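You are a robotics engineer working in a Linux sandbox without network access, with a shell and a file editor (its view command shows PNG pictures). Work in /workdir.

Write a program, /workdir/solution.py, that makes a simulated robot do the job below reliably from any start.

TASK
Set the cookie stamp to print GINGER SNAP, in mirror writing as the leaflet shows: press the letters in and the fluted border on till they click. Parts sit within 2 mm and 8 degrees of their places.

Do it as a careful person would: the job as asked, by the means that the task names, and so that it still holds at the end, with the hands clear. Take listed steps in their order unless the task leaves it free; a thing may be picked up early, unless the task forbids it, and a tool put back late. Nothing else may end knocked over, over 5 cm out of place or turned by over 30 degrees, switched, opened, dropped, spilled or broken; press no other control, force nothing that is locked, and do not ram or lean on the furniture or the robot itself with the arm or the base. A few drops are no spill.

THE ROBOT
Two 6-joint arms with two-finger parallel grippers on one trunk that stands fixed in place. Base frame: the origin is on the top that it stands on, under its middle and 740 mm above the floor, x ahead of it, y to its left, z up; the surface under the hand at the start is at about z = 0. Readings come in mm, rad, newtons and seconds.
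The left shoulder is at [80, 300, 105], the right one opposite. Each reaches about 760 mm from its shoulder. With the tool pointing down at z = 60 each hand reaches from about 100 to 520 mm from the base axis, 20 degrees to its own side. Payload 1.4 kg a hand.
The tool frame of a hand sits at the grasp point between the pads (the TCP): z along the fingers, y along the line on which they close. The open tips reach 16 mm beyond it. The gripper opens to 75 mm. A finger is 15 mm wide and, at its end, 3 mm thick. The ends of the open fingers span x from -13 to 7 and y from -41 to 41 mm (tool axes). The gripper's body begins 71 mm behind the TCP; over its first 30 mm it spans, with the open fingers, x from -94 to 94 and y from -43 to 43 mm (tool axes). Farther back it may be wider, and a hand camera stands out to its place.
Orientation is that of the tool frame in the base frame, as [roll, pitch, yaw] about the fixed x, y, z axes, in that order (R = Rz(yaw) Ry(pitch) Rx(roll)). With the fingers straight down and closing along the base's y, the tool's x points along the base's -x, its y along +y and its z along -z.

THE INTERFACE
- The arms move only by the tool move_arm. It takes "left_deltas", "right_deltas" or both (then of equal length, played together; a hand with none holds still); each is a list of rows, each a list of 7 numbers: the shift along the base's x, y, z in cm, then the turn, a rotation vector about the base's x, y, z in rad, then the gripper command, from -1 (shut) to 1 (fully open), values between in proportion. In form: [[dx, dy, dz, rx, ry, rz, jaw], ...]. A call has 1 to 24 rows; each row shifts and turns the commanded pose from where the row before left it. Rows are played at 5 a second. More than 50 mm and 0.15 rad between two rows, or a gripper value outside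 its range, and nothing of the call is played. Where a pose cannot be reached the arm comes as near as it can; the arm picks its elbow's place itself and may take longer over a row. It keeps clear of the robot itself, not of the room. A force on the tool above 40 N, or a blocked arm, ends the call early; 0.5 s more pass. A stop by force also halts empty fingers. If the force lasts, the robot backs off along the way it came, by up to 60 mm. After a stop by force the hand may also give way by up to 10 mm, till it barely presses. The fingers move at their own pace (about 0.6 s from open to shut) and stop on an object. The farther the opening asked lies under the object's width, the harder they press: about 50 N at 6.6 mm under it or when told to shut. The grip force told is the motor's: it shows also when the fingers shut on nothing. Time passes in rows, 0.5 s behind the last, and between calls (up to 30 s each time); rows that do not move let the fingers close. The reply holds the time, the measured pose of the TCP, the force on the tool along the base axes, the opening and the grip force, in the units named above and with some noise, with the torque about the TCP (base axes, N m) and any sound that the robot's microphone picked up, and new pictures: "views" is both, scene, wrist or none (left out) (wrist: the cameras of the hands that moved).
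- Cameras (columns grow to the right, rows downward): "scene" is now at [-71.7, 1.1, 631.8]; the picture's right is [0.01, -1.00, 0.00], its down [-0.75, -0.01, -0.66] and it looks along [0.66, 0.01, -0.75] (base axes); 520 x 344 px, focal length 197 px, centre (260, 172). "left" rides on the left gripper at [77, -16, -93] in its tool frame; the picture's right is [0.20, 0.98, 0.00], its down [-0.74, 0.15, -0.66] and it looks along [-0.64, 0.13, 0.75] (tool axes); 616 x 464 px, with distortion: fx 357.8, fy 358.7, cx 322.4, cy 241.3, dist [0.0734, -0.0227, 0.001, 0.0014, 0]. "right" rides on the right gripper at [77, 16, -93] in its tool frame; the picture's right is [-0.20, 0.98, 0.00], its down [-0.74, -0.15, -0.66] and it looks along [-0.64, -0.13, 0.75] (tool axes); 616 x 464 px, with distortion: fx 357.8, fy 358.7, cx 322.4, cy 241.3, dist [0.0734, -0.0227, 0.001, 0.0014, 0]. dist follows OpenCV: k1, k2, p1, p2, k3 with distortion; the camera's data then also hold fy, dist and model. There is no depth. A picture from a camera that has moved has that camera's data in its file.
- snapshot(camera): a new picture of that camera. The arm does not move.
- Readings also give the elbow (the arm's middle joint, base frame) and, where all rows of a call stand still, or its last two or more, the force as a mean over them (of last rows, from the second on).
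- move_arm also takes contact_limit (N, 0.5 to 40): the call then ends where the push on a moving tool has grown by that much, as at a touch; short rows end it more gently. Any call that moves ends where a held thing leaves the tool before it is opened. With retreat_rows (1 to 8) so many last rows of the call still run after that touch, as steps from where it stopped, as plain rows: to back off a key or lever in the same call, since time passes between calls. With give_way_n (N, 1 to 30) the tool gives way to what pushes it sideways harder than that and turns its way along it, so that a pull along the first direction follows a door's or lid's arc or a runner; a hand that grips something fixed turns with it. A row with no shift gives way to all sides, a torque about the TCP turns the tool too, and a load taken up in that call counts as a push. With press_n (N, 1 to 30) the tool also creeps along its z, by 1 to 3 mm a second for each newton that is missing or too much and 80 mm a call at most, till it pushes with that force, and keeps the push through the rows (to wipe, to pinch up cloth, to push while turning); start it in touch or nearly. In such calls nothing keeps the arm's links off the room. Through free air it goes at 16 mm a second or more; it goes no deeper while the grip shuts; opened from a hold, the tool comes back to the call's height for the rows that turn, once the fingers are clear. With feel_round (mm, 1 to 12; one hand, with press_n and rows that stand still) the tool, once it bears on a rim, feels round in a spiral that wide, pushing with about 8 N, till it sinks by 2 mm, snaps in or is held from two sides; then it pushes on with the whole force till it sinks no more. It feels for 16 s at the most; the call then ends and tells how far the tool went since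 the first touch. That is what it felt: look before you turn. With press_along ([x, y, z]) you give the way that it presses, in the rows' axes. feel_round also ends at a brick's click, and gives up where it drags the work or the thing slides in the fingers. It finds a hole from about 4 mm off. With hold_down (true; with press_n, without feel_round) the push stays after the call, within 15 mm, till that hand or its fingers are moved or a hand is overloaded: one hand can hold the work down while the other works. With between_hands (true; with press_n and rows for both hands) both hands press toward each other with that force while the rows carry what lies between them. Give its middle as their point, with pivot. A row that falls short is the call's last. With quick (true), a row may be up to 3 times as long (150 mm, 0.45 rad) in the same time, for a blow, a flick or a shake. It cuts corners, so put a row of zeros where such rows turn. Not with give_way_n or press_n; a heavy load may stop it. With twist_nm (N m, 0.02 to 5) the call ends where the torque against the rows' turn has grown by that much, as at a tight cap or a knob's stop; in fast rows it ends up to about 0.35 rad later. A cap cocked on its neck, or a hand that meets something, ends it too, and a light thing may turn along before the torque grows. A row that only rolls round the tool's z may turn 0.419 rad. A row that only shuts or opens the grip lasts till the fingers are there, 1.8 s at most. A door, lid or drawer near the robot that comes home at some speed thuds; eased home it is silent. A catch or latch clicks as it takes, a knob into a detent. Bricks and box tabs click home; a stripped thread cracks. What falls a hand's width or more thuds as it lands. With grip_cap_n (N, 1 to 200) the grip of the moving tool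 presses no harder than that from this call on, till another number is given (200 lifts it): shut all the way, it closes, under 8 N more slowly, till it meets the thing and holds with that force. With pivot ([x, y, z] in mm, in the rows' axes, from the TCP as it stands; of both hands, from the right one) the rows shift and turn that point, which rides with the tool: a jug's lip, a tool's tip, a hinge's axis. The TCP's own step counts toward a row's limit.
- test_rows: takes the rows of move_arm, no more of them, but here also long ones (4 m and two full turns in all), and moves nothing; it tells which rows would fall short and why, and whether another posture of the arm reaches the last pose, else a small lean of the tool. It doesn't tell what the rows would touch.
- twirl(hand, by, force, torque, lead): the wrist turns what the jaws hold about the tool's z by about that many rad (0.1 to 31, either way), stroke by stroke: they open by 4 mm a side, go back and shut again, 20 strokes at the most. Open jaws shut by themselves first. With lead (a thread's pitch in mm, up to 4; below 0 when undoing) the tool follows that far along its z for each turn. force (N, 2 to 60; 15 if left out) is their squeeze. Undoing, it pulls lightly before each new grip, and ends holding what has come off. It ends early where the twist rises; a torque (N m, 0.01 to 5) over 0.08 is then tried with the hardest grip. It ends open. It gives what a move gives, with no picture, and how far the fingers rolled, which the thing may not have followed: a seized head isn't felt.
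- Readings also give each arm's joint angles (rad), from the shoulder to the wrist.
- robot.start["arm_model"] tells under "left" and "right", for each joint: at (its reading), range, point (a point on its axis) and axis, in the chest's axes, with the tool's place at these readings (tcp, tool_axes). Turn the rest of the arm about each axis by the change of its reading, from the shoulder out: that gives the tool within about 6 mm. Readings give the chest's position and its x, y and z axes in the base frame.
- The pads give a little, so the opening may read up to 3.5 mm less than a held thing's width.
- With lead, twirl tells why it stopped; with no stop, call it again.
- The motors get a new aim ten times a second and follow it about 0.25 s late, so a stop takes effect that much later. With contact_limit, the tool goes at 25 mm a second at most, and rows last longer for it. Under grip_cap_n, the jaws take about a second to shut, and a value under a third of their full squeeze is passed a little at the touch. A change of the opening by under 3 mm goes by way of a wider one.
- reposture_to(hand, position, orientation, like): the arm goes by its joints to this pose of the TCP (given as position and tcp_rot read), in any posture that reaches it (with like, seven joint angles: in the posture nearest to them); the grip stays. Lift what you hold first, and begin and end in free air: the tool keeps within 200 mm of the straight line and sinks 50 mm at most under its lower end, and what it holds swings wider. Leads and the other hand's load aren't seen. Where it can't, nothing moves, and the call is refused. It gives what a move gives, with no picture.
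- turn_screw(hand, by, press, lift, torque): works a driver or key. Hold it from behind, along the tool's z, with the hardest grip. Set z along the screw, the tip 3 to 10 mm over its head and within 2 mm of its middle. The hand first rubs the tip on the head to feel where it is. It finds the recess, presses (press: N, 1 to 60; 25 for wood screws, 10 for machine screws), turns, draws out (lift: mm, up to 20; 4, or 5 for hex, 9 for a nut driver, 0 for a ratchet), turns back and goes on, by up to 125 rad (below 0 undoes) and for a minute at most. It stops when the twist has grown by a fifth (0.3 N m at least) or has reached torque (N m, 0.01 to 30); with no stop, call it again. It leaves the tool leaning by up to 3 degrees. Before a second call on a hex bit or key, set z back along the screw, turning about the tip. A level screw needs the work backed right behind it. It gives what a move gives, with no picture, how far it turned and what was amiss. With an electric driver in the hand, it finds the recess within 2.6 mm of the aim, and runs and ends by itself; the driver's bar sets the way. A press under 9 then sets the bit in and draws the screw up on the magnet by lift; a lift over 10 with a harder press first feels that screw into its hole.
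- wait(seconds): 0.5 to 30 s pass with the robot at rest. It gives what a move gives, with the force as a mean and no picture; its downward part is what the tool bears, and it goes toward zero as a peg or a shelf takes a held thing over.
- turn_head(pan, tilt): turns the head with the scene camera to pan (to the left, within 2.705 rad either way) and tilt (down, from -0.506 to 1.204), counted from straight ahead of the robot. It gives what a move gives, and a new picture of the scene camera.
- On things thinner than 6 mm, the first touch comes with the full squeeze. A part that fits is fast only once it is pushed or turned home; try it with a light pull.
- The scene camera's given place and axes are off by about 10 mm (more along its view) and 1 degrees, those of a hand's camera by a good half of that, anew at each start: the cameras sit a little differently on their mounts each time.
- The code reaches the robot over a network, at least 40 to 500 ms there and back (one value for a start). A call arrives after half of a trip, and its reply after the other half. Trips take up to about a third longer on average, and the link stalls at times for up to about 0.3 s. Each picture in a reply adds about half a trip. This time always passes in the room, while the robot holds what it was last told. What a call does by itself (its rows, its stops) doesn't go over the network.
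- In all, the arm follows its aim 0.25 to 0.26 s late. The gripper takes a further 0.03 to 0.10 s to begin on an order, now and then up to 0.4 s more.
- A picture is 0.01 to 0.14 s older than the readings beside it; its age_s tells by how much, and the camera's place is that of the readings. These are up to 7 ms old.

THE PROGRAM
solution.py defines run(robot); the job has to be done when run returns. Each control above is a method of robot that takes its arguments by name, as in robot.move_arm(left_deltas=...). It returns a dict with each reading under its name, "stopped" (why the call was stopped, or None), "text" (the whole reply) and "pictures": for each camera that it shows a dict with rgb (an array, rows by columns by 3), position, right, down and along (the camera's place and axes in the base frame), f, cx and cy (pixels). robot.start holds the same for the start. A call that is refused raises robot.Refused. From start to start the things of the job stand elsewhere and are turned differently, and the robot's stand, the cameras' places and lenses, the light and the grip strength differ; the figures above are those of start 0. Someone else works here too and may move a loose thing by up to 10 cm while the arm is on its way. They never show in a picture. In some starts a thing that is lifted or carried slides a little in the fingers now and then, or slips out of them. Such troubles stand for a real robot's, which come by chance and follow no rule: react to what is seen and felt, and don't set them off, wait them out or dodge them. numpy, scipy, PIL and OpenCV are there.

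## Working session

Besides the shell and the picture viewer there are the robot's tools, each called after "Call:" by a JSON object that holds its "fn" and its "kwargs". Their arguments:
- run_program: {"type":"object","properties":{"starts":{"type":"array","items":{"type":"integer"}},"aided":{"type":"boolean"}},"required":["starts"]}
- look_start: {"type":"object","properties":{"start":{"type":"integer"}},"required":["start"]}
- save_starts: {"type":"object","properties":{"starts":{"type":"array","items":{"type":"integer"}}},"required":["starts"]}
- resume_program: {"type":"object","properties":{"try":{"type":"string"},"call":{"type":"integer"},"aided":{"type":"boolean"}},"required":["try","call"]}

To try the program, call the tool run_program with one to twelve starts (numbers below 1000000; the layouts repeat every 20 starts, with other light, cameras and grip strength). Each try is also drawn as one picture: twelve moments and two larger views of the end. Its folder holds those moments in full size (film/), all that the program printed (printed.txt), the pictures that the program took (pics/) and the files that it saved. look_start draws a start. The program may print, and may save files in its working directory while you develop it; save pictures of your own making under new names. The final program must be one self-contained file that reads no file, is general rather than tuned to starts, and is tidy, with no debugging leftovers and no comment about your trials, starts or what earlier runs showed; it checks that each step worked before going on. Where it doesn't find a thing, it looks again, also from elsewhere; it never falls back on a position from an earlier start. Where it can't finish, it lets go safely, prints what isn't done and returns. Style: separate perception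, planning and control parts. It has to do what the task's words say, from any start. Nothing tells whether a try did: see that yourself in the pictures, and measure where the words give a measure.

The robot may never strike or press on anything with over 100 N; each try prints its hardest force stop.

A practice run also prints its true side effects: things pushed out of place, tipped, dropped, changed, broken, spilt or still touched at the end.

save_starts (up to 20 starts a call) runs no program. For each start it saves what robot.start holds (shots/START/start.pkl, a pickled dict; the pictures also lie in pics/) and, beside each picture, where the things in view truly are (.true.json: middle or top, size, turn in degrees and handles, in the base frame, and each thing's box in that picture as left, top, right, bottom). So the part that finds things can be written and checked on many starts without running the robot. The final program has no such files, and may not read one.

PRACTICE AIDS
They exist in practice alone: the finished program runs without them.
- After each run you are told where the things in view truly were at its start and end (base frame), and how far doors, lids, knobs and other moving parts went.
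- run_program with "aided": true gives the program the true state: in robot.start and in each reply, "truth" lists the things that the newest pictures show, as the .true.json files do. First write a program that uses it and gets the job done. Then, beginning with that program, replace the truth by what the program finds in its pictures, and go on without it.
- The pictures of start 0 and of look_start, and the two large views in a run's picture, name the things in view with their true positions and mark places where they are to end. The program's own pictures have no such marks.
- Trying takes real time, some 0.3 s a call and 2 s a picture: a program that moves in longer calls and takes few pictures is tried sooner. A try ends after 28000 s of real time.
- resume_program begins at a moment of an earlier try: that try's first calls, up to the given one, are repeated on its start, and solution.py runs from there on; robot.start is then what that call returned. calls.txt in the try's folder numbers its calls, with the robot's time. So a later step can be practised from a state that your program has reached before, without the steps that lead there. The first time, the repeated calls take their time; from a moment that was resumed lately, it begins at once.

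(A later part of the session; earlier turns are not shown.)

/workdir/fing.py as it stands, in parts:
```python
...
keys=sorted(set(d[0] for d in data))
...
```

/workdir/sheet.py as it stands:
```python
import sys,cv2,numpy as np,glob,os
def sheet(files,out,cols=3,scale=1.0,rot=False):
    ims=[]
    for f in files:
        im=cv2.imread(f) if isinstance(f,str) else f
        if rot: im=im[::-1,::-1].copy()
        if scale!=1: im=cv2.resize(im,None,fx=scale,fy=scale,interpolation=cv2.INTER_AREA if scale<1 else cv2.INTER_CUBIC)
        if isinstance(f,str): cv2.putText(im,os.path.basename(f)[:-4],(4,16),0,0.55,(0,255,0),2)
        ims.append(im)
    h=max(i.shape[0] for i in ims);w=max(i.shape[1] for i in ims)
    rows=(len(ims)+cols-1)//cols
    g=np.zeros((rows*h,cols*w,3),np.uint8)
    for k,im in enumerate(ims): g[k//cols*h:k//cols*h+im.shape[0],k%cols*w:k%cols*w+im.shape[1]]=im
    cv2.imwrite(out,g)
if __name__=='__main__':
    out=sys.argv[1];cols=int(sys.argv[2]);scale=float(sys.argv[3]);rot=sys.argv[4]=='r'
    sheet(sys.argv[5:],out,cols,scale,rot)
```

```bash
cd /workdir; cat dev_base.py exp_base.py e1.py st0.py
```

```text
import numpy as np
from scipy.spatial.transform import Rotation as Rot
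def rpy(a): return Rot.from_euler('xyz', a).as_matrix()
def rotv(w):
    w=np.asarray(w,float); t=np.sqrt(w@w)
    K=np.array([[0,-w[2],w[1]],[w[2],0,-w[0]],[-w[1],w[0],0]])
    if t<1e-9: return np.eye(3)+K
    return np.eye(3)+np.sin(t)/t*K+(1-np.cos(t))/t**2*K@K
def logR(R): return Rot.from_matrix(R).as_rotvec()
def Rz(d): return rotv([0,0,np.radians(d)])
def Ry(d): return rotv([0,np.radians(d),0])
def Rx(d): return rotv([np.radians(d),0,0])
DOWN = np.diag([-1., 1, -1])
J=[0,1,3,4,5,6]
class Kin:
    def __init__(s,start,h):
        m=start['arm_model'][h]; c=np.array(start['chest position'])
        s.at=np.array(m['at'])[J]; s.rng=np.array(m['range'])[J]
        s.pt=np.array(m['point'])[J]+c; s.ax=np.array(m['axis'])[J]; s.ax/=np.linalg.norm(s.ax,axis=1)[:,None]
        s.tcp=np.array(m['tcp'])+c; u,_,v=np.linalg.svd(np.array(m['tool_axes']).T); s.R0=u@v
    def fk(s,q,jac=False):
        R=np.eye(3);t=np.zeros(3);P=[];A=[]
        for i in range(6):
            P.append(R@s.pt[i]+t);A.append(R@s.ax[i])
            Ri=rotv(s.ax[i]*(q[i]-s.at[i])); t=t+R@(s.pt[i]-Ri@s.pt[i]); R=R@Ri
        p=R@s.tcp+t
        if not jac: return p,R@s.R0
        P=np.array(P);A=np.array(A)
        return p,R@s.R0,np.vstack([np.cross(A,p-P).T,A.T]),P
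    def ik(s,p,R,q0=None):
        q=np.array(s.at if q0 is None else q0,float)
        for _ in range(40):
            pc,Rc,Jm,_P=s.fk(q,True)
            e=np.r_[p-pc,200*logR(R@Rc.T)]; Jm[3:]*=200
            if np.abs(e).max()<.01: break
            d=np.linalg.solve(Jm.T@Jm+25*np.eye(6),Jm.T@e); q+=d*min(1,.4/np.abs(d).max())
        margin=np.minimum(q-s.rng[:,0],s.rng[:,1]-q)
        return q,(margin.min() if np.abs(e).max()<.5 else -9)

class Geo(Kin):
    """closed-form inverse kinematics"""
    def __init__(s,start,h):
        super().__init__(start,h)
        A,P=s.ax,s.pt
        t=np.linalg.lstsq(np.c_[A[4],-A[5]],P[5]-P[4],rcond=None)[0]; W=P[4]+t[0]*A[4]
        s.wrist=s.R0.T@(W-s.tcp); s.base=P[0][:2]; s.z0=P[1][2]
        n=A[1]; flat=lambda v:v-(v@n)*n
        s.r0=np.linalg.norm(flat(P[1]-P[0])[:2]); s.L=[np.linalg.norm(flat(b-a)) for a,b in ((P[1],P[2]),(P[2],P[3]),(P[3],W))]
        g=s.angles(s.tcp[None],s.R0[None])[0]
        p,R=zip(*[s.fk(s.at+.01*np.eye(6)[i]) for i in range(6)])
        s.sign=np.sign(np.diag(s.angles(np.array(p),np.array(R))-g)); s.zero=s.at-s.sign*g
    def angles(s,p,R):
        W=p+R@s.wrist; d=W[:,:2]-s.base; az=np.arctan2(d[:,1],d[:,0]); r=np.hypot(*d.T)-s.r0
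        c,sn=np.cos(az),np.sin(az); z=R[:,:,2]; x=R[:,:,0]
        zr,zn=z[:,0]*c+z[:,1]*sn,-z[:,0]*sn+z[:,1]*c
        pitch=np.arctan2(zr,-z[:,2]); side=np.arcsin(np.clip(zn,-1,1))
        a=np.c_[np.cos(pitch)*c,np.cos(pitch)*sn,np.sin(pitch)]
        roll=np.arctan2(np.einsum('ij,ij->i',np.cross(-a,x),z),np.einsum('ij,ij->i',-a,x))
        u=r-s.L[2]*np.sin(pitch); v=W[:,2]-s.z0+s.L[2]*np.cos(pitch); D=np.hypot(u,v)
        with np.errstate(invalid='ignore'):
            bend=np.arccos((D*D-s.L[0]**2-s.L[1]**2)/(2*s.L[0]*s.L[1]))
        up=np.arctan2(v,u)+np.arctan2(s.L[1]*np.sin(bend),s.L[0]+s.L[1]*np.cos(bend))
        return np.c_[az,up,bend,pitch-(up-bend),side,roll]
    def iks(s,p,R):
        q=s.zero+s.sign*s.angles(np.asarray(p,float).reshape(-1,3),np.asarray(R).reshape(-1,3,3))
        m=np.minimum(q-s.rng[:,0],s.rng[:,1]-q); m[:,2]=np.minimum(m[:,2],q[:,2]-.35)
        return q,np.nan_to_num(m.min(1),nan=-9)
import pickle, time, cv2
CAM = {'left': np.array([77, -16, -93.]), 'right': np.array([77, 16, -93.])}
def camR(h):
    s = 1 if h == 'left' else -1
    u,_,v = np.linalg.svd(np.array([[.20*s,.98,0],[-.74,.15*s,-.66],[-.64,.13*s,.75]]).T); return u@v
LOG = []
T0 = time.time()
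HULL = np.array([[-3,41,16],[-3,-41,16],[94,43,-71],[94,-43,-71],[-94,43,-71],[-94,-43,-71],[100,0,-110],[-94,0,-101.]])
class Arm:
    def __init__(s, robot, h):
        s.r, s.h = robot, h; s.k = Geo(robot.start, h); s.o = robot.start; s.jaw = 1
    @property
    def p(s): return np.array(s.o[s.h + '_position'])
    @property
    def R(s): return rpy(s.o[s.h + '_tcp_rot'])
    @property
    def q(s): return s.k.iks(s.p, s.R)[0][0]
    def rows(s, rows, views='none', tag='', **kw):
        t = time.time()
        while rows:
            k = dict(kw)
            if len(rows) <= 24 and views != 'none': k['views'] = views
            o = s.r.move_arm(**{s.h + '_deltas': [[float(x) for x in r] for r in rows[:24]]}, **k); rows = rows[24:]
        s.o = o
        extra = {k: v for k, v in o.items() if not (k.startswith('left_') or k.startswith('right_') or k in ('text','pictures','truth','clock','chest position','chest axes','head pan, tilt','stopped') or 'allow a turn' in k)}
        print(len(LOG), tag, s.h, s.p, 'F', o[s.h + '_contact_force'], 'w', o[s.h+'_grip_width'], 't', o['clock'], 'real %.1f' % (time.time()-t), o['stopped'], extra)
        LOG.append((s.h, tag, o))
        return o
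    def goq(s, q, views='none', tag=''):
        q0 = s.q; n = 1
        while True:
            P = [s.k.fk(q0 + (q - q0) * i / n) for i in range(n + 1)]
            rows = [list((b[0] - a[0]) / 10) + list(logR(b[1] @ a[1].T)) + [s.jaw] for a, b in zip(P, P[1:])]
            if all(np.linalg.norm(r[:3]) < 4.8 and np.linalg.norm(r[3:6]) < .145 for r in rows): break
            n += 1
        low = min((p + HULL @ R.T)[:, 2].min() for p, R in P)
        return s.rows(rows + [[0] * 6 + [s.jaw]], views, tag + ' low %.0f' % low)
    def go(s, p, R, views='none', tag=''):
        q, m = s.k.iks(p, R)
        if m[0] < .02: print('unreachable', p, m, tag); return None
        return s.goq(q[0], views, tag)
    def views(s, target, dist, v=170, floor=70, leaf=None):
        g = np.array([(a, b, c) for a in range(-180, 180, 15) for b in range(-50, 51, 10) for c in range(-50, 51, 10)], float)
        R = Rot.from_euler('ZYX', g, degrees=True).as_matrix() @ DOWN
        ray = np.array([0, (v - 241) / 358, 1]); ray = R @ (camR(s.h) @ ray / np.linalg.norm(ray))
        p = np.array(target) - dist * ray - R @ CAM[s.h]
        q, m = s.k.iks(p, R)
        H = p[:, None] + np.einsum('nij,kj->nki', R, HULL)
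        ok = (m > .06) & (H[:, :, 2].min(1) > floor)
        if leaf is not None: ok &= ((H[:, :, 0] - .3 * H[:, :, 2] < leaf[0] - 125) | (np.abs(H[:, :, 1] - leaf[1]) > 270)).all(1)
        return q[ok], np.degrees(np.arccos(-ray[ok, 2])), R[ok]
    def grip(s, mm, views='none', **kw):
        s.jaw = mm / 37.5 - 1
        return s.rows([[0] * 6 + [s.jaw]] * 3, views, 'grip %g' % mm, **kw)
def things(o):
    T = {}
    for t in o['truth']:
        n = t['name'].replace('letter ', '').replace(' block', '').replace('cookie ', '')
        T[n + '2' if n in T else n] = t
    return T
def T(R=np.eye(3),p=(0,0,0)):
    M=np.eye(4); M[:3,:3]=R; M[:3,3]=p; return M
inv=np.linalg.inv
def twist(x): return T(rotv(x[3:]),x[:3])
np.set_printoptions(suppress=True,linewidth=200,precision=1)
CAL={'left': [-0.0178, -0.0098, 0.0252, 0.0019, -0.032, -0.0106, 3.072, 2.4754, 0.1652, 0.0145, 0.0018, -0.0024], 'right': [0.0098, -0.0013, 0.0352, -0.0423, 0.0311, 0.0911, -1.6447, -2.1777, 2.8376, -0.0103, -0.0118, -0.0021]}
SK=('text','pictures','truth','clock','chest position','chest axes','head pan, tilt','stopped')
class C:
    def __init__(s,robot,h,st=None):
        s.r,s.h=robot,h; s.k=Geo(st or robot.start,h); s.o=robot.start; s.jaw=s.o[h+'_grip_width']/37.5-1; s.y=np.array(CAL[h]); s.cmd=s.read; s.n=0
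    @property
    def read(s): return T(rpy(s.o[s.h+'_tcp_rot']),s.o[s.h+'_position'])
    def q(s,M): return s.k.iks(M[:3,3],M[:3,:3])[0][0]
    def F(s,q): p,R=s.k.fk(q); return T(R,p)
    @property
    def true(s): return twist(s.y[6:])@s.F(s.q(s.read)+s.y[:6])
    def nominal(s,M): return s.F(s.q(inv(twist(s.y[6:]))@M)-s.y[:6])
    def rows(s,rows,tag='',**kw):
        while rows:
            k=dict(kw)
            if len(rows)>24: k.pop('views',0)
            o=s.r.move_arm(**{s.h+'_deltas':[[float(x) for x in r] for r in rows[:24]]},**k)
            for r in rows[:24]: s.cmd=T(rotv(r[3:6])@s.cmd[:3,:3],s.cmd[:3,3]+np.array(r[:3])*10)
            rows=rows[24:]
        s.o=o
        extra={k:v for k,v in o.items() if not(k.startswith(('left_','right_')) or k in SK or 'allow a turn' in k)}
        print(len(LOG),tag,'true',s.true[:3,3],'cmd-read',s.cmd[:3,3]-s.read[:3,3],np.degrees(logR(s.cmd[:3,:3]@s.read[:3,:3].T)),'F',o[s.h+'_contact_force'],'w',o[s.h+'_grip_width'],o[s.h+'_gripper_force'],'t',o['clock'],o['stopped'] or '',extra or '')
        if o['stopped'] or 'press_n' in kw: s.cmd=s.read
        LOG.append((s.h,tag,o)); return o
    def go(s,M,tag='',n=1,still=1,**kw):
        q0=s.q(s.cmd); q=s.q(s.nominal(M))
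        while True:
            P=[s.F(q0+(q-q0)*i/n) for i in range(n+1)]
            rows=[list((b[:3,3]-a[:3,3])/10)+list(logR(b[:3,:3]@a[:3,:3].T))+[s.jaw] for a,b in zip(P,P[1:])]
            if all(np.linalg.norm(r[:3])<4.8 and np.linalg.norm(r[3:6])<.145 for r in rows): break
            n+=1
        return s.rows(rows+[[0]*6+[s.jaw]]*still,tag,**kw)
    def shift(s,d,tag='',n=1,still=0,**kw): return s.rows([list(np.array(d)/10/n)+[0,0,0,s.jaw]]*n+[[0]*6+[s.jaw]]*still,tag,**kw)
    def grip(s,mm,**kw):
        s.jaw=mm/37.5-1; return s.rows([[0]*6+[s.jaw]]*2,'grip %g'%mm,**kw)
def show(o,*names):
    for t in o.get('truth',[]):
        if any(n in t['name'] for n in names): print('   ',t['name'],t['centre'],t['yaw'],t['tilt'])
def run(robot):
    A=C(robot,'left'); k=A.k; rng=np.random.default_rng(0); out=[]; shown=0
    print(k.rng.round(2).tolist(),k.at,k.base,k.L,k.z0,k.r0)
    while len(out)<420:
        r=rng.uniform(70,330); az=np.radians(rng.uniform(-125,100)); p=np.array([60+r*np.cos(az),300+r*np.sin(az),rng.choice([30,30,80,140])])
        R=Rz(np.degrees(az)+rng.uniform(-115,115))@Ry(rng.uniform(-40,40))@DOWN
        q,m=k.iks(p,R)
        if m[0]<.03: continue
        q0=A.q(A.cmd); n=10; P=[A.F(q0+(q[0]-q0)*i/n) for i in range(n+1)]
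        rows=[[float(x) for x in list((b[:3,3]-a[:3,3])/10)+list(logR(b[:3,:3]@a[:3,:3].T))+[0]] for a,b in zip(P,P[1:])]
        o=robot.test_rows(left_deltas=rows); out.append((p,R,q[0],o))
        if shown<1 or (shown<3 and 'body' in str(o)): print(str(o)[:700]); shown+=1
    pickle.dump(out,open('tr.pkl','wb'))
from vis0 import *
from scipy.optimize import least_squares
V,FX=pickle.load(open('tmp/fing.pkl','rb'))
G0=np.array([34.7,65.7,12,17,21,19,20.])
def line(a,b,out,step=2.5,trim=1.5):
    a,b=np.array(a,float),np.array(b,float); L=np.linalg.norm(b-a); n=max(1,int(round(L/step))) if step>0 else int(-step)
    t=(trim+(L-2*trim)*(np.arange(n)+.5)/n)/L
    return np.c_[a+(b-a)*t[:,None],np.tile((b-a)/L,(n,1)),np.tile(out,(n,1))]
def stamp_edges(eye,g,eye0=None):
    ax,by,th,w,l,row,p=g; E=[];kind=[]; e=eye if eye0 is None else eye0
    for n,h,t,k,cnt in (((1,0,0),ax,(0,by,0),34.7,40),((-1,0,0),ax,(0,by,0),34.7,40),((0,1,0),by,(ax,0,0),65.7,22),((0,-1,0),by,(ax,0,0),65.7,22)):
        n=np.array(n,float); seen=e@n>k; c=n*h-[0,0,th*seen]
        E.append(line(c-t,c+t,n+[0,0,-1 if seen else 1],-cnt)); kind+=[1 if seen else 0]*len(E[-1])
    for x,cnt in ((row,6),(-row,4)):
        for i in range(cnt):
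            c=np.array([x,(i-(cnt-1)/2)*p,0]); c0=np.array([np.sign(x)*19,(i-(cnt-1)/2)*20,0])
            for n,h,t,k in (((1,0,0),l/2,(0,w/2,0),10.5),((-1,0,0),l/2,(0,w/2,0),10.5),((0,1,0),w/2,(l/2,0,0),8.5),((0,-1,0),w/2,(l/2,0,0),8.5)):
                n=np.array(n,float)
                if (e-c0)@n>k-3: E.append(line(c+n*h-t,c+n*h+t,-n,-6)); kind+=[2]*len(E[-1])
    return np.vstack(E),np.array(kind)
def geom(v,M,E):
    uv=v.proj(ap(M,E[:,:3])); d=v.proj(ap(M,E[:,:3]+.01*E[:,3:6]))-uv; n=d[:,::-1]*[1,-1]/np.linalg.norm(d,axis=1)[:,None]
    o=v.proj(ap(M,E[:,:3]+.01*E[:,6:9]))-uv
    return uv,n*np.sign((n*o).sum(1))[:,None]
def fingermask(v,mount,w):
    m=np.zeros(v.valid.shape,np.uint8)
    for side in (1,-1):
        for idx in ([V[0],V[1],V[3],V[4],V[5],[6,0,-22]],[V[1],V[2],V[5],[6,0,-14],[-75,3,-64],[9,3,-66],[9,34,-66]]):
            P=(np.array(idx)+[0,w/2,0])*[1,side,1]
            cv2.fillConvexPoly(m,cv2.convexHull(np.round(v.proj(ap(inv(mount),P))).astype(np.int32)),1)
    return cv2.dilate(m,np.ones((9,9),np.uint8))>0
def match(v,M,g,reach,free,sock):
    E,kind=stamp_edges(inv(M)[:3,3],g); uv,n=geom(v,M,E)
    off=np.zeros(len(uv));ok=v.ok(uv,free)
    for sel,F in ((kind<2,v.blue),(kind==2,v.lum)):
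        o,s=v.search(F,uv[sel],n[sel],reach); off[sel]=o; ok[sel]&=s>8
    if not sock: ok&=kind<2
    return uv+n*off[:,None],ok&v.ok(uv+n*off[:,None],free),inv(M)[:3,3],kind
def resid(v,M,g,m):
    E,kind=stamp_edges(None,g,m[2]); uv,n=geom(v,M,E); return ((m[0]-uv)*n).sum(1)[m[1]]
def coarse(v,cam,centre,free):
    s=2.;N=150; A=np.array([[s,0,centre[0]-s*N],[0,s,centre[1]-s*N],[0,0,34],[0,0,1]]); H=v.K@inv(cam)[:3]@A
    b=np.where(v.blue/(v.lum+20)>.15,1.,-1.)*free
    top=cv2.warpPerspective(b.astype(np.float32),H,(2*N,2*N),flags=cv2.WARP_INVERSE_MAP|cv2.INTER_LINEAR)
    k=np.zeros((91,61),np.float32)-.5; k[12:79,13:48]=1
    r=cv2.filter2D(top,-1,k); j,i=np.unravel_index(r.argmax(),r.shape)
    return T(np.eye(3),(A@[i,j,1])[:3])
OBS=[]
for s,d in ((1,'004_start1'),(1,'006_start1'),(8,'006_start8'),(14,'006_start14')):
    for h,tag,o in pickle.load(open(f'runs/{d}/log.pkl','rb')):
        if tag.startswith('st') and h in o.get('pictures',{}):
            tr=[t for t in o['truth'] if 'stamp block' in t['name']]
            if not tr: continue
            v=View(o['pictures'][h]); v.blue=v.rgb[...,2]-v.rgb[...,0]; v.lum=v.rgb.mean(2); v.rgb=v.rgb.astype(np.uint8)
            mount=T(camR(h),camP(h))@twist(FX[(s,h)]); tool=T(rpy(o[h+'_tcp_rot']),o[h+'_position'])
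            free=v.valid&~fingermask(v,mount,o[h+'_grip_width'])
            M=inv(tool@mount)@coarse(v,tool@mount,tr[0]['centre'],free)
            for reach in (25,15,10,6,4,3,2,2):
                m=match(v,M,G0,reach,free,reach<5)
                x=least_squares(lambda x:np.r_[resid(v,M@twist(x),G0,m),x/[10,10,10,.05,.05,.05]*reach/4],np.zeros(6),loss='cauchy',f_scale=max(.4,reach/5),x_scale=[1,1,1,.01,.01,.01],max_nfev=8).x; M=M@twist(x)
            r=resid(v,M,G0,m)
            OBS.append(dict(s=s,h=h,v=v,M=M,m=m,tool=tool,mount=mount,tr=tr[0],q=np.array(o[h+'_joint angles'])[J],good=(np.abs(r)<1).sum(),free=free,d=d))
print([o['good'] for o in OBS])
OBS=[o for o in OBS if o['good']>90]
g=G0.copy()
for it in range(4):
    H=np.zeros((7,7));b=np.zeros(7)
    for o in OBS:
        o['m']=m=match(o['v'],o['M'],g,2,o['free'],True); f=lambda z:resid(o['v'],o['M']@twist(z[7:]),z[:7],m); z=np.r_[g,np.zeros(6)]; r=f(z)
        Jm=np.array([(f(z+1e-4*e)-r)/1e-4 for e in np.eye(13)]).T; w=1/(1+(r/.4)**2); A=Jm.T@(Jm*w[:,None]); c=Jm.T@(w*r); o['A'],o['c']=A,c; Ai=inv(A[7:,7:])
        H+=A[:7,:7]-A[:7,7:]@Ai@A[7:,:7]; b+=c[:7]-A[:7,7:]@Ai@c[7:]
    H[6,6]+=1e9; dg=-np.linalg.solve(H,b); g+=dg
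    for o in OBS: o['M']=o['M']@twist(-np.linalg.solve(o['A'][7:,7:],o['c'][7:]+o['A'][7:,:7]@dg))
    print(np.round(g,2),np.median(np.abs(np.concatenate([resid(o['v'],o['M'],g,o['m']) for o in OBS]))))
from sheet import sheet
ims=[]
for o in OBS[2::12][:6]:
    im=cv2.resize(o['v'].rgb[:,:,::-1],None,fx=1.5,fy=1.5); E,k=stamp_edges(None,g,o['m'][2]); uv,n=geom(o['v'],o['M'],E)
    for p,ok in zip(uv,o['m'][1]): cv2.circle(im,tuple(int(x) for x in np.round((p+.5)*1.5-.5)),1,(0,255,0) if ok else (0,0,255),-1)
    ims.append(im[60:560,150:800])
sheet(ims,'tmp/a.png',3)
pickle.dump([{k:o[k] for k in ('s','h','M','tool','mount','tr','q','good','d')} for o in OBS],open('tmp/stobs.pkl','wb'))
```

```bash
cd /workdir; cat vis0.py fing.py bo0.py lf0.py tr.py sheet.py zoom.py pp.sh; python -c "
import pickle;s=pickle.load(open('shots/0/start.pkl','rb'));print(s.keys());print(s['arm_model']['left'])"; cat shots/15/pics/000_scene.true.json | head -c 3500
```

```text
from kin import *
import cv2, json, pickle, glob
def camR(h):
    s = 1 if h == 'left' else -1
    u,_,v = np.linalg.svd(np.array([[.205*s,.978,0],[-.737,.154*s,-.659],[-.644,.135*s,.753]]).T); return u@v
def camP(h): return np.array([77.3,-16.1 if h=='left' else 16.1,-93.6])
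def T(R=np.eye(3),p=(0,0,0)):
    M=np.eye(4); M[:3,:3]=R; M[:3,3]=p; return M
inv=np.linalg.inv
def ap(M,X): return np.asarray(X,float)@M[:3,:3].T+M[:3,3]
def twist(x): return T(rotv(x[3:]),x[:3])
class View:
    def __init__(s,pic):
        s.K=np.array([[pic['f'],0,pic['cx']],[0,pic.get('fy',pic['f']),pic['cy']],[0,0,1.]])
        rgb=np.asarray(pic['rgb'],np.float32); h,w=rgb.shape[:2]
        mx,my=cv2.initUndistortRectifyMap(s.K,np.array(pic.get('dist',np.zeros(5)),float),None,s.K,(w,h),cv2.CV_32FC1)
        s.rgb=np.clip(cv2.remap(rgb,mx,my,cv2.INTER_CUBIC,borderMode=cv2.BORDER_REPLICATE),0,255)
        s.valid=(mx>1)&(mx<w-2)&(my>1)&(my<h-2)
        u,_,v=np.linalg.svd(np.array([pic['right'],pic['down'],pic['along']]).T); s.pose=T(u@v,pic['position'])
    def proj(s,X): return X[...,:2]/X[...,2:]*[s.K[0,0],s.K[1,1]]+s.K[:2,2]
    def ok(s,uv,mask=None):
        m=s.valid if mask is None else mask
        i=np.round(uv).astype(int); g=(i[...,0]>=0)&(i[...,0]<m.shape[1])&(i[...,1]>=0)&(i[...,1]<m.shape[0])
        i=np.where(g[...,None],i,0); return g&m[i[...,1],i[...,0]]
    def search(s,F,uv,n,reach,step=.5):
        t=np.arange(-reach-1.5,reach+1.51,step); tan=n[:,::-1]*[1,-1]; P=0
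        for k in (-1,0,1):
            g=((uv+k*tan)[:,None]+t[None,:,None]*n[:,None]).astype(np.float32)
            P=P+cv2.remap(F,g[...,0],g[...,1],cv2.INTER_LINEAR,borderMode=cv2.BORDER_REPLICATE)/3
        G=P[:,:-4]-P[:,4:]; t=t[2:-2]
        W=G*np.exp(-.5*(t/(reach*1.0))**2); i=np.argmax(W[:,1:-1],1)+1; r=np.arange(len(i))
        a,b,c=G[r,i-1],G[r,i],G[r,i+1]; off=np.clip(.5*(a-c)/np.minimum(a-2*b+c,-1e-6),-1,1)
        return t[i]+off*step,b
def loadpic(f):
    c=json.load(open(f[:-4]+'.json')); c['rgb']=cv2.imread(f)[:,:,::-1]; return c
from vis0 import *
from scipy.optimize import least_squares
data=[]
for f in sorted(glob.glob('shots/*/start.pkl')):
    st=pickle.load(open(f,'rb')); s=int(f.split('/')[1])
    for h in ('left','right'): data.append(((s,h),st[h+'_grip_width'],View(st['pictures'][h])))
for s,d in ((1,'004_start1'),(1,'006_start1'),(8,'006_start8'),(14,'006_start14')):
    for h,tag,o in pickle.load(open(f'runs/{d}/log.pkl','rb')):
        if tag.startswith(('grip','parked')) and h in o.get('pictures',{}): data.append(((s,h),o[h+'_grip_width'],View(o['pictures'][h])))
for d in data:
    d[2].F=-np.log(d[2].rgb.mean(2)+15).astype(np.float32); d[2].rgb=d[2].rgb.astype(np.uint8)
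keys=sorted(set(d[0] for d in data))
# initial vertices from start 1 left, by triangulating hand-picked pixels at two openings
v=[d for d in data if d[0]==(1,'left')][0][2]; K=v.K; dist=np.array([0.0734,-0.0227,0.001,0.0014,0])
def tri(px):
    A=[];b=[]
    for (u,w,side) in px:
        r=np.r_[cv2.undistortPoints(np.array([[u]],float),K,dist)[0,0],1]; r=camR('left')@r; r/=np.linalg.norm(r); o=camP('left').copy()
        o[1]-=side*w/2; r=r*[1,side,1]; o=o*[1,side,1]; M=np.eye(3)-np.outer(r,r); A.append(M); b.append(M@o)
    return np.linalg.lstsq(np.vstack(A),np.concatenate(b),rcond=None)[0]
print(tri([((435,205),75,1),((325,187),0,1),((358,192.5),20,1)]),tri([((344,245),0,1),((383,250),20,1),((477,263),75,1)]),tri([((417,228),75,1),((343.5,215),20,1)]),tri([((429,206),75,1),((351,193),20,1)]))
print(tri([((435,205),75,1),((196,165),75,-1)]),tri([((477,263),75,1),((147,215),75,-1)]),tri([((417,228),75,1),((203,192),75,-1)]),tri([((429,206),75,1),((202,167),75,-1)]))
# vertices: tip outer, knee, upper outer | tip inner, far vertex, upper far
V=np.array([[5,2.6,15.],[6,7,-12],[12,25,-50],[5,0,15],[-6,0,16],[-33,1,-22.]])
SEG=[(0,1,1),(1,2,1),(3,4,-1),(4,5,-1)]
def samples(V,w):
    X=[];D=[];S=[];L=[]
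    for side in (1,-1):
        for k,(a,b,o) in enumerate(SEG):
            n=[10,14,4,14][k]; t=np.linspace(.12,.88,n)[:,None]
            P=V[a]+(V[b]-V[a])*t; P=(P+[0,w/2,0])*[1,side,1]
            X.append(P); D.append(np.tile((V[b]-V[a])*[1,side,1],(n,1))); S+= [o*side]*n; L+=[k]*n
    return np.vstack(X),np.vstack(D),np.array(S),np.array(L)
def cam(key,x): return inv(T(camR(key[1]),camP(key[1]))@twist(x))
def geom(v,M,V,w):
    X,D,S,L=samples(V,w); uv=v.proj(ap(M,X)); d=v.proj(ap(M,X+.01*D))-uv; d/=np.linalg.norm(d,axis=1)[:,None]
    return uv,d[:,::-1]*[1,-1]*S[:,None],L
def match(v,M,V,w,reach):
    uv,n,L=geom(v,M,V,w); off,g=v.search(v.F,uv,n,reach); ok=(g>.12)&v.ok(uv)&(uv[:,1]<400)
    if w<45: ok&=L<2
    return uv+n*off[:,None],ok
def resid(v,M,V,w,m):
    uv,n,L=geom(v,M,V,w); return ((m[0]-uv)*n).sum(1)[m[1]]
X={}
for key in keys:
    _,w,v=[d for d in data if d[0]==key][0]; best=[]
    for dz in (-12,0,12):
      uv,n,L=geom(v,cam(key,np.r_[0,0,dz,0,0,0]),V,w)
      du,dv=[a.ravel() for a in np.mgrid[-60:61:3,-60:61:3]]
      f=lambda p:cv2.remap(v.F,(p[None,:,0]+du[:,None]).astype(np.float32),(p[None,:,1]+dv[:,None]).astype(np.float32),cv2.INTER_LINEAR,borderMode=cv2.BORDER_REPLICATE)
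      sc=np.clip(f(uv-5*n)-f(uv+5*n),-.5,.5).mean(1); i=sc.argmax(); best.append((sc[i],dz,du[i],dv[i]))
    sc,dz,a,b=max(best); X[key]=np.array([-a/3,-b/3,dz,0,0,0.])
def fitcam(key,reach,prior=1):
    D=[d for d in data if d[0]==key]; m=[match(v,cam(key,X[key]),V,w,reach) for _,w,v in D]
    f=lambda x:np.concatenate([resid(v,cam(key,x),V,w,mm) for (_,w,v),mm in zip(D,m)]+[x/[8,8,8,.04,.04,.04]*prior])
    X[key]=least_squares(f,X[key],loss='soft_l1',f_scale=max(.3,reach/6),x_scale=[1,1,1,.01,.01,.01],max_nfev=15).x
for it,reach in enumerate((14,10,8,6,4,3,2,2)):
    for key in keys: fitcam(key,reach,reach/6)
    m=[match(v,cam(k,X[k]),V,w,reach) for k,w,v in data]
    def f(z):
        VV=z[:18].reshape(6,3); xs=z[18:].reshape(-1,6)
        return np.concatenate([resid(v,cam(k,xs[keys.index(k)]),VV,w,mm) for (k,w,v),mm in zip(data,m)]+[(xs/[8,8,8,.04,.04,.04]*.3).ravel(),[VV[2,2]+50,VV[5,2]+22]])
    from scipy.sparse import lil_matrix
    n=sum(mm[1].sum() for mm in m); sp=lil_matrix((n+6*len(keys)+2,18+6*len(keys))); r=0; sp[:,:18]=1
    for (k,w,v),mm in zip(data,m):
        j=18+6*keys.index(k); sp[r:r+mm[1].sum(),j:j+6]=1; r+=mm[1].sum()
    for j in range(6*len(keys)): sp[n+j,18+j]=1
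    z=np.r_[V.ravel(),np.concatenate([X[k] for k in keys])]
    from scipy.optimize._numdiff import approx_derivative
    for _ in range(4):
        r=f(z); Jm=approx_derivative(f,z,method='2-point',abs_step=1e-5,sparsity=sp).toarray(); wt=np.ones(len(r)); wt[:n]=1/(1+(r[:n]/max(.4,reach/4))**2)
        z=z-np.linalg.solve(Jm.T@(Jm*wt[:,None])+1e-3*np.eye(len(z)),Jm.T@(wt*r))
    V=z[:18].reshape(6,3); X={k:z[18+6*i:24+6*i] for i,k in enumerate(keys)}
    print(reach,np.median(np.abs(r[:n])),np.round(V,2).tolist())
A=np.array([np.r_[X[k][:3],np.degrees(X[k][3:])] for k in keys]); print(np.round(A.mean(0),2),np.round(A.std(0),2))
for k,a in list(zip(keys,A))[:24]: print(k,np.round(a,1))
pickle.dump((V,X),open('tmp/fing.pkl','wb'))
from sheet import sheet
ims=[]
for k,w,v in data[:3]+data[-9:-6]:
    im=v.rgb[:,:,::-1].copy(); uv,n,L=geom(v,cam(k,X[k]),V,w)
    for p in uv: cv2.circle(im,tuple(int(x) for x in np.round(p)),1,(0,255,0),-1)
    ims.append(im)
sheet(ims,'tmp/a.png',3)
from old import *
import lib
O=[]
for p in oldpics(((1,'004_start1'),(1,'006_start1'),(8,'006_start8'),(14,'006_start14'),(14,'010_start14'))):
    t=[t for t in p.truth if 'fluted' in t['name']]
    if not t: continue
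    M=pose(np.array(t[0]['centre'])-[0,0,14])@spin(Z,t[0]['yaw']+90)
    if norm(M[:3,3]-p.eye)>260: continue
    f=p.fit(border_edges,M,[4,4,3,.7,.7,2],(12,8,5,3,2,2))
    if f.count>60: O.append([p,f.pose,M]); print(p.key,p.tag,f.share.round(2),f.count,untwist(inv(M)@f.pose)*[1,1,1,57,57,57])
g=np.array([35.4,66.4,39,70,39,70,0,0,28,28.])  # inner, outer top, outer bottom, z inner bottom, z outer bottom, z inner top, z outer top
def warp(P,g):
    P=P.copy(); top=P[:,2]/28; inner=np.zeros(len(P),bool)
    for a,(i,o) in enumerate(((35.4,39),(66.4,70))):
        s=np.sign(P[:,a]); m=np.abs(np.abs(P[:,a])-i)<1e-6; n=np.abs(np.abs(P[:,a])-o)<1e-6; P[m,a]=s[m]*g[a]; P[n,a]=(s*(g[2+a]*top+g[4+a]*(1-top)))[n]; inner|=m
    P[:,2]=np.where(inner,g[6]*(1-top)+g[8]*top,g[7]*(1-top)+g[9]*top); return P
g0=g.copy()
for it in range(8):
    H=np.eye(10)*.3;b=.3*(g-g0);keep=[];R=[]
    for p,M,M0 in O:
        rows=border_edges(apply(inv(M),p.eye)); rows=rows[p.sees(apply(M,rows[:,:3]))]; r2=rows.copy(); r2[:,:3]=warp(rows[:,:3],g)
        uv,ac=p.project_edges(r2,M); off,c=p.find_edges(uv,ac,rows[:,9:],3); ok=c>.06; rows,ac,tg=rows[ok],ac[ok],(uv+ac*off[:,None])[ok]
        f=lambda z:np.r_[((tg-p.pixels(apply(M@twist(z[:6]),warp(rows[:,:3],z[6:]))))*ac).sum(1),untwist(inv(M0)@M@twist(z[:6]))/[2,2,1.5,.01,.01,.015]]
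        z=np.r_[np.zeros(6),g]; r=f(z); Jm=np.array([(f(z+1e-4*e)-r)/1e-4 for e in np.eye(16)]).T
        w=1/(.6**2+r**2)/2; w[-6:]=1; A=Jm.T@(Jm*w[:,None]); c=Jm.T@(w*r); Ai=inv(A[:6,:6]); H+=A[6:,6:]-A[6:,:6]@Ai@A[:6,6:]; b+=c[6:]-A[6:,:6]@Ai@c[:6]; keep.append((Ai,A[:6,6:],c[:6])); R+=list(r[:-6])
    H[8,8]+=1e4; dg=-np.linalg.solve(H,b); g=g+dg
    for o,(Ai,B,c) in zip(O,keep): o[1]=o[1]@twist(-Ai@(c+B@dg))
    print(np.median(np.abs(R)).round(2),g)
print(np.mean([untwist(inv(M0)@M)*[1,1,1,57,57,57] for p,M,M0 in O],0))
ims=[]
for p,M,_ in O[::max(1,len(O)//3)][:3]+O[-4:-3]:
    rows=border_edges(apply(inv(M),p.eye)); rows[:,:3]=warp(rows[:,:3],g); ims.append(overlay(p,rows,M,2,size=600))
from lay import layout
acc=[]
for s in range(20):
    p=Picture(pickle.load(open(f'shots/{s}/start.pkl','rb'))['pictures']['scene']); t=[t for t in layout(s) if 'leaflet' in t['name']][0]
    L=pose(t['centre'][:2]+[0])@spin(Z,t['yaw']+90)@shift(-96,0,0)@spin(Y,30); G=grid(np.arange(330,-30,-1.),np.arange(240,-240,-1.))
    acc.append(p.sample(p.rgb,p.pixels(apply(L,np.c_[0*G[:,0],G[:,1],G[:,0]]))).reshape(360,480,3))
ref=acc[15]; al=[]
for a in acc:
    r=cv2.matchTemplate(np.pad(a,((40,40),(40,40),(0,0)),'edge'),ref[40:-30,40:-40].copy(),cv2.TM_CCOEFF_NORMED); j,i=np.unravel_index(r.argmax(),r.shape); al.append((i-80,j-80,r.max()))
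al=np.array(al); print(al.mean(0),al.std(0))
m=np.median([cv2.warpAffine(a,np.float32([[1,0,al[:,0].mean()-i],[0,1,al[:,1].mean()-j]]),(480,360)) for a,(i,j,_) in zip(acc,al)],0)
im=cv2.resize(m.astype(np.uint8)[:,:,::-1],None,fx=1.25,fy=1.25,interpolation=cv2.INTER_CUBIC)
for y in range(-200,201,50): cv2.putText(im,str(y),(int((240-y)*1.25),440),0,.4,(255,0,0)); cv2.line(im,(int((240-y)*1.25),0),(int((240-y)*1.25),450),(0,255,0))
for v in range(0,301,50): cv2.putText(im,str(v),(0,int((330-v)*1.25)),0,.4,(255,0,0)); cv2.line(im,(0,int((330-v)*1.25)),(600,int((330-v)*1.25)),(0,255,0))
sheet(ims+[im],'tmp/a.png',3); np.save('tmp/leaf.npy',m)
from vis0 import *
from lay import layout
from sheet import sheet
ims=[]
for s in (0,3,15,16):
    st=pickle.load(open(f'shots/{s}/start.pkl','rb')); v=View(st['pictures']['scene']); t=[t for t in layout(s) if 'leaflet' in t['name']][0]
    L=T(Rz(t['yaw']+90),t['centre'][:2]+[0]); M=inv(v.pose)@L; im=cv2.resize(v.rgb.astype(np.uint8)[:,:,::-1],None,fx=3,fy=3,interpolation=cv2.INTER_CUBIC)
    for top,c in ((0,(0,255,0)),(96,(255,0,255)),(48,(255,255,0))):
        P=v.proj(ap(M,[[-96,-210,0],[-96,210,0],[top,210,265],[top,-210,265]])); cv2.polylines(im,[np.round(P*3+1).astype(np.int32)],True,c,1)
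    c=P.mean(0)*3; x=int(np.clip(c[0]-300,0,960)); ims.append(im[100:650,x:x+600])
exec(open('gl0.py').read().split("L=[]")[0])
n=0
for s,d in ((1,'006_start1'),(8,'006_start8'),(14,'006_start14')):
    t=[t for t in layout(s) if 'leaflet' in t['name']][0]; L=T(Rz(t['yaw']+90),t['centre'][:2]+[0])
    for h,tag,o in pickle.load(open(f'runs/{d}/log.pkl','rb')):
        if h not in o.get('pictures',{}): continue
        v=View(o['pictures'][h]); cam=truetool((s,h),T(rpy(o[h+'_tcp_rot']),o[h+'_position']),CAL[s,h])@T(camR(h),camP(h))@twist(FX[s,h]); M=inv(cam)@L
        X=ap(M,[[-96,210*np.sign(cam[1,3]-L[1,3]),0]])
        if X[0,2]>50 and v.ok(v.proj(X))[0] and abs(cam[1,3]-L[1,3])>230 and n<2:
            im=v.rgb.astype(np.uint8)[:,:,::-1].copy(); n+=1
            for top,c in ((0,(0,255,0)),(96,(255,0,255)),(48,(255,255,0))):
                C=np.array([[-96,-210,0],[-96,210,0],[top,210,265],[top,-210,265]])
                for a,b in zip(C,np.roll(C,1,0)):
                    X=ap(M,np.linspace(a,b,80)); 
                    for p in v.proj(X[X[:,2]>30]): cv2.circle(im,tuple(int(x) for x in np.clip(p,-999,999)),1,c,-1)
            ims.append(im[::-1,::-1])
sheet(ims,'tmp/a.png',3)
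from lib import *
import kin,re,collections
D=pickle.load(open('runs/012_start14/tr.pkl','rb')); k=kin.Geo(pickle.load(open('shots/14/start.pkl','rb')),'left')
print(collections.Counter(re.sub(r'[-\d.]+','',o['text'])[:80] for p,R,q,o in D))
bad=np.array(['every row' not in o['text'] for *_,o in D]); M=np.array([pose(p,R) for p,R,q,o in D]); Q=np.array([d[2] for d in D]); print(bad.mean())
def seg(P,a,b):
    r=b-a; t=np.clip(((P-a)*r).sum(-1)/(r*r).sum(-1),0,1); return norm(P-a-t[...,None]*r,axis=-1)
J=np.array([k.fk(q,True)[3] for q in Q])
ims=[]
pts={'body':grid([-94,0],[-45,45],[-71,-100]),'cam':np.array([[90,-16,-90.],[70,-16,-120]]),'fing':np.array([[0,0,15.],[-35,0,-20]])}
feat={}
for n,p in pts.items():
    P=apply(M,p); feat[n+'_base']=seg(P,np.array([60,300,0.]),np.array([60,300,110.])).min(1); feat[n+'_upper']=seg(P,J[:,None,1],J[:,None,2]).min(1); feat[n+'_fore']=seg(P,J[:,None,2],J[:,None,3]).min(1); feat[n+'_pole']=seg(P,np.array([-30,0,0.]),np.array([-30,0,600.])).min(1)
left=np.ones(len(D),bool)
for it in range(4):
    best=max(((bad&left&(f<t)).sum()-1.5*(~bad&left&(f<t)).sum(),n,t) for n,f in feat.items() for t in range(30,200,3)); f=feat[best[1]]
    print(best,(bad&left&(f<best[2])).sum(),(~bad&left&(f<best[2])).sum()); left&=f>=best[2]
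print((bad&left).sum())
for i in np.where(bad&left)[0][:14]: print(D[i][0],Q[i],{n:int(f[i]) for n,f in feat.items() if f[i]<140},D[i][3]['text'][27:110])
import sys,cv2,numpy as np,glob,os
def sheet(files,out,cols=3,scale=1.0,rot=False):
    ims=[]
    for f in files:
        im=cv2.imread(f) if isinstance(f,str) else f
        if rot: im=im[::-1,::-1].copy()
        if scale!=1: im=cv2.resize(im,None,fx=scale,fy=scale,interpolation=cv2.INTER_AREA if scale<1 else cv2.INTER_CUBIC)
        if isinstance(f,str): cv2.putText(im,os.path.basename(f)[:-4],(4,16),0,0.55,(0,255,0),2)
        ims.append(im)
    h=max(i.shape[0] for i in ims);w=max(i.shape[1] for i in ims)
    rows=(len(ims)+cols-1)//cols
    g=np.zeros((rows*h,cols*w,3),np.uint8)
    for k,im in enumerate(ims): g[k//cols*h:k//cols*h+im.shape[0],k%cols*w:k%cols*w+im.shape[1]]=im
    cv2.imwrite(out,g)
if __name__=='__main__':
    out=sys.argv[1];cols=int(sys.argv[2]);scale=float(sys.argv[3]);rot=sys.argv[4]=='r'
    sheet(sys.argv[5:],out,cols,scale,rot)
import cv2,numpy as np
def zoom(im,x0,y0,x1,y1,k,grid=0,gamma=1):
    if isinstance(im,str): im=cv2.imread(im)
    c=cv2.resize(im[y0:y1,x0:x1],None,fx=k,fy=k,interpolation=cv2.INTER_CUBIC)
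    if gamma!=1: c=(255*(c/255.)**gamma).astype(np.uint8)
    if grid:
        for x in range((x0//grid+1)*grid,x1,grid):
            X=int((x-x0+.5)*k); cv2.line(c,(X,0),(X,8),(0,255,0),1); cv2.putText(c,str(x),(X+2,18),0,.4,(0,255,0),1)
        for y in range((y0//grid+1)*grid,y1,grid):
            Y=int((y-y0+.5)*k); cv2.line(c,(0,Y),(8,Y),(0,255,0),1); cv2.putText(c,str(y),(10,Y+4),0,.4,(0,255,0),1)
    return c
cat $1/printed.txt | grep -v ' up ' | sed -e 's/cmd-read//' -e 's/cookie stamp block/ST/' -e 's/letter \(.\) block/\1/'| awk '/^ /{printf "%s", $0; next}{printf "\n%s",$0}' | cut -c1-${2:-330}
dict_keys(['stopped', 'text', 'clock', 'left_position', 'left_tcp_rot', 'left_contact_force', 'left_ft_torque', 'left_grip_width', 'left_gripper_force', 'left_joint angles', 'left_elbow', 'right_position', 'right_tcp_rot', 'right_contact_force', 'right_ft_torque', 'right_grip_width', 'right_gripper_force', 'right_joint angles', 'right_elbow', 'chest position', 'chest axes', 'head pan, tilt', 'pictures', 'arm_model'])
{'at': [0.00471, 0.42778, 0.0, 1.34094, 1.36537, 1.56224, 0.01082], 'range': [[-2.58309, 3.01942], [-1.53589, 2.05949], [0.0, 0.0], [0.03491, 3.05433], [-1.53589, 1.53589], [0.03491, 3.10669], [-2.05949, 2.05949]], 'point': [[60.0, 300.0, -40.9], [80.0, 299.9, 0.0], [80.0, 299.9, 0.0], [189.5, 299.4, 240.2], [441.5, 298.2, 250.9], [481.6, 298.0, 177.2], [442.4, 297.9, 141.6]], 'axis': [[0.0, 0.0, -1.0], [0.0047, 1.0, 0.0], [0.0, 0.0, 0.0], [0.0047, 1.0, 0.0], [0.0047, 1.0, 0.0], [1.0, -0.0047, 0.0075], [-0.0074, 0.0087, 0.9999]], 'slides': [False, False, False, False, False, False, False], 'tcp': [399.3, 296.5, 10.3], 'tool_axes': [[-1.0, -0.0061, -0.0074], [-0.006, 0.9999, -0.0087], [0.0074, -0.0087, -0.9999]]}
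{"time_s": 0.0, "things": [{"name": "cookie stamp block", "centre": [395.0, 40.0, 17.0], "size": [160.0, 100.0, 34.0], "yaw": -90.0, "tilt": 0, "foot_top_z": [0.0, 34.0], "box": [223, 169, 280, 201]}, {"name": "letter g block", "centre": [482.0, 156.0, 13.0], "size": [16.0, 20.0, 26.0], "yaw": -45.0, "tilt": 0, "foot_top_z": [0.0, 26.0], "box": [212, 157, 221, 167]}, {"name": "letter i block", "centre": [555.0, -129.0, 14.0], "size": [16.0, 20.0, 26.0], "yaw": 116.0, "tilt": 61, "foot_top_z": [0.0, 29.0], "box": [301, 141, 310, 151]}, {"name": "letter n block", "centre": [395.0, 243.0, 17.0], "size": [16.0, 20.0, 26.0], "yaw": -106.0, "tilt": 0, "foot_top_z": [4.0, 30.0], "box": [178, 178, 187, 188]}, {"name": "letter g block", "centre": [322.0, -252.0, 17.0], "size": [16.0, 20.0, 26.0], "yaw": 157.0, "tilt": 0, "foot_top_z": [4.0, 30.0], "box": [353, 201, 364, 212]}, {"name": "letter e block", "centre": [379.0, 171.0, 13.0], "size": [16.0, 20.0, 26.0], "yaw": 124.0, "tilt": 0, "foot_top_z": [0.0, 26.0], "box": [202, 183, 211, 194]}, {"name": "letter r block", "centre": [470.0, -153.0, 17.0], "size": [16.0, 20.0, 26.0], "yaw": -174.0, "tilt": 0, "foot_top_z": [4.0, 30.0], "box": [312, 160, 320, 170]}, {"name": "letter s block", "centre": [444.0, 446.0, 17.0], "size": [16.0, 20.0, 26.0], "yaw": 78.0, "tilt": 0, "foot_top_z": [4.0, 30.0], "box": [114, 164, 125, 175]}, {"name": "letter n block", "centre": [391.0, -357.0, 17.0], "size": [16.0, 20.0, 26.0], "yaw": 124.0, "tilt": 0, "foot_top_z": [4.0, 30.0], "box": [384, 181, 396, 192]}, {"name": "letter a block", "centre": [453.0, 318.0, 17.0], "size": [16.0, 20.0, 26.0], "yaw": 63.0, "tilt": 0, "foot_top_z": [4.0, 30.0], "box": [157, 162, 167, 173]}, {"name": "letter p block", "centre": [475.0, 265.0, 17.0], "size": [16.0,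 20.0, 26.0], "yaw": 154.0, "tilt": 0, "foot_top_z": [4.0, 30.0], "box": [176, 158, 186, 167]}, {"name": "fluted border", "centre": [442.0, -254.0, 18.0], "size": [140.0, 78.0, 28.0], "yaw": -85.0, "tilt": 0, "foot_top_z": [4.0, 32.0], "box": [324, 158, 380, 186]}, {"name": "border pan", "centre": [377.0, -260.0, 6.0], "size": [240.0, 300.0, 12.0], "yaw": -89.0, "tilt": 0, "foot_top_z": [0.0, 12.0], "box": [309, 153, 417, 242]}, {"name": "letter pan", "centre": [357.0, 342.0, 6.0], "size": [240.0, 300.0, 12.0], "yaw": -90.0, "tilt": 0, "foot_top_z": [0.0, 12.0], "box": [99, 156, 196, 246]}, {"name": "cookie stamp leaflet", "centre": [664.0, 28.0, 133.0], "size": [420.0, 193.0, 265.0], "yaw": -90.0, "tilt": 0, "foot_top_z": [0.0, 265.0], "box": [188, 46, 329, 146]}]}
```

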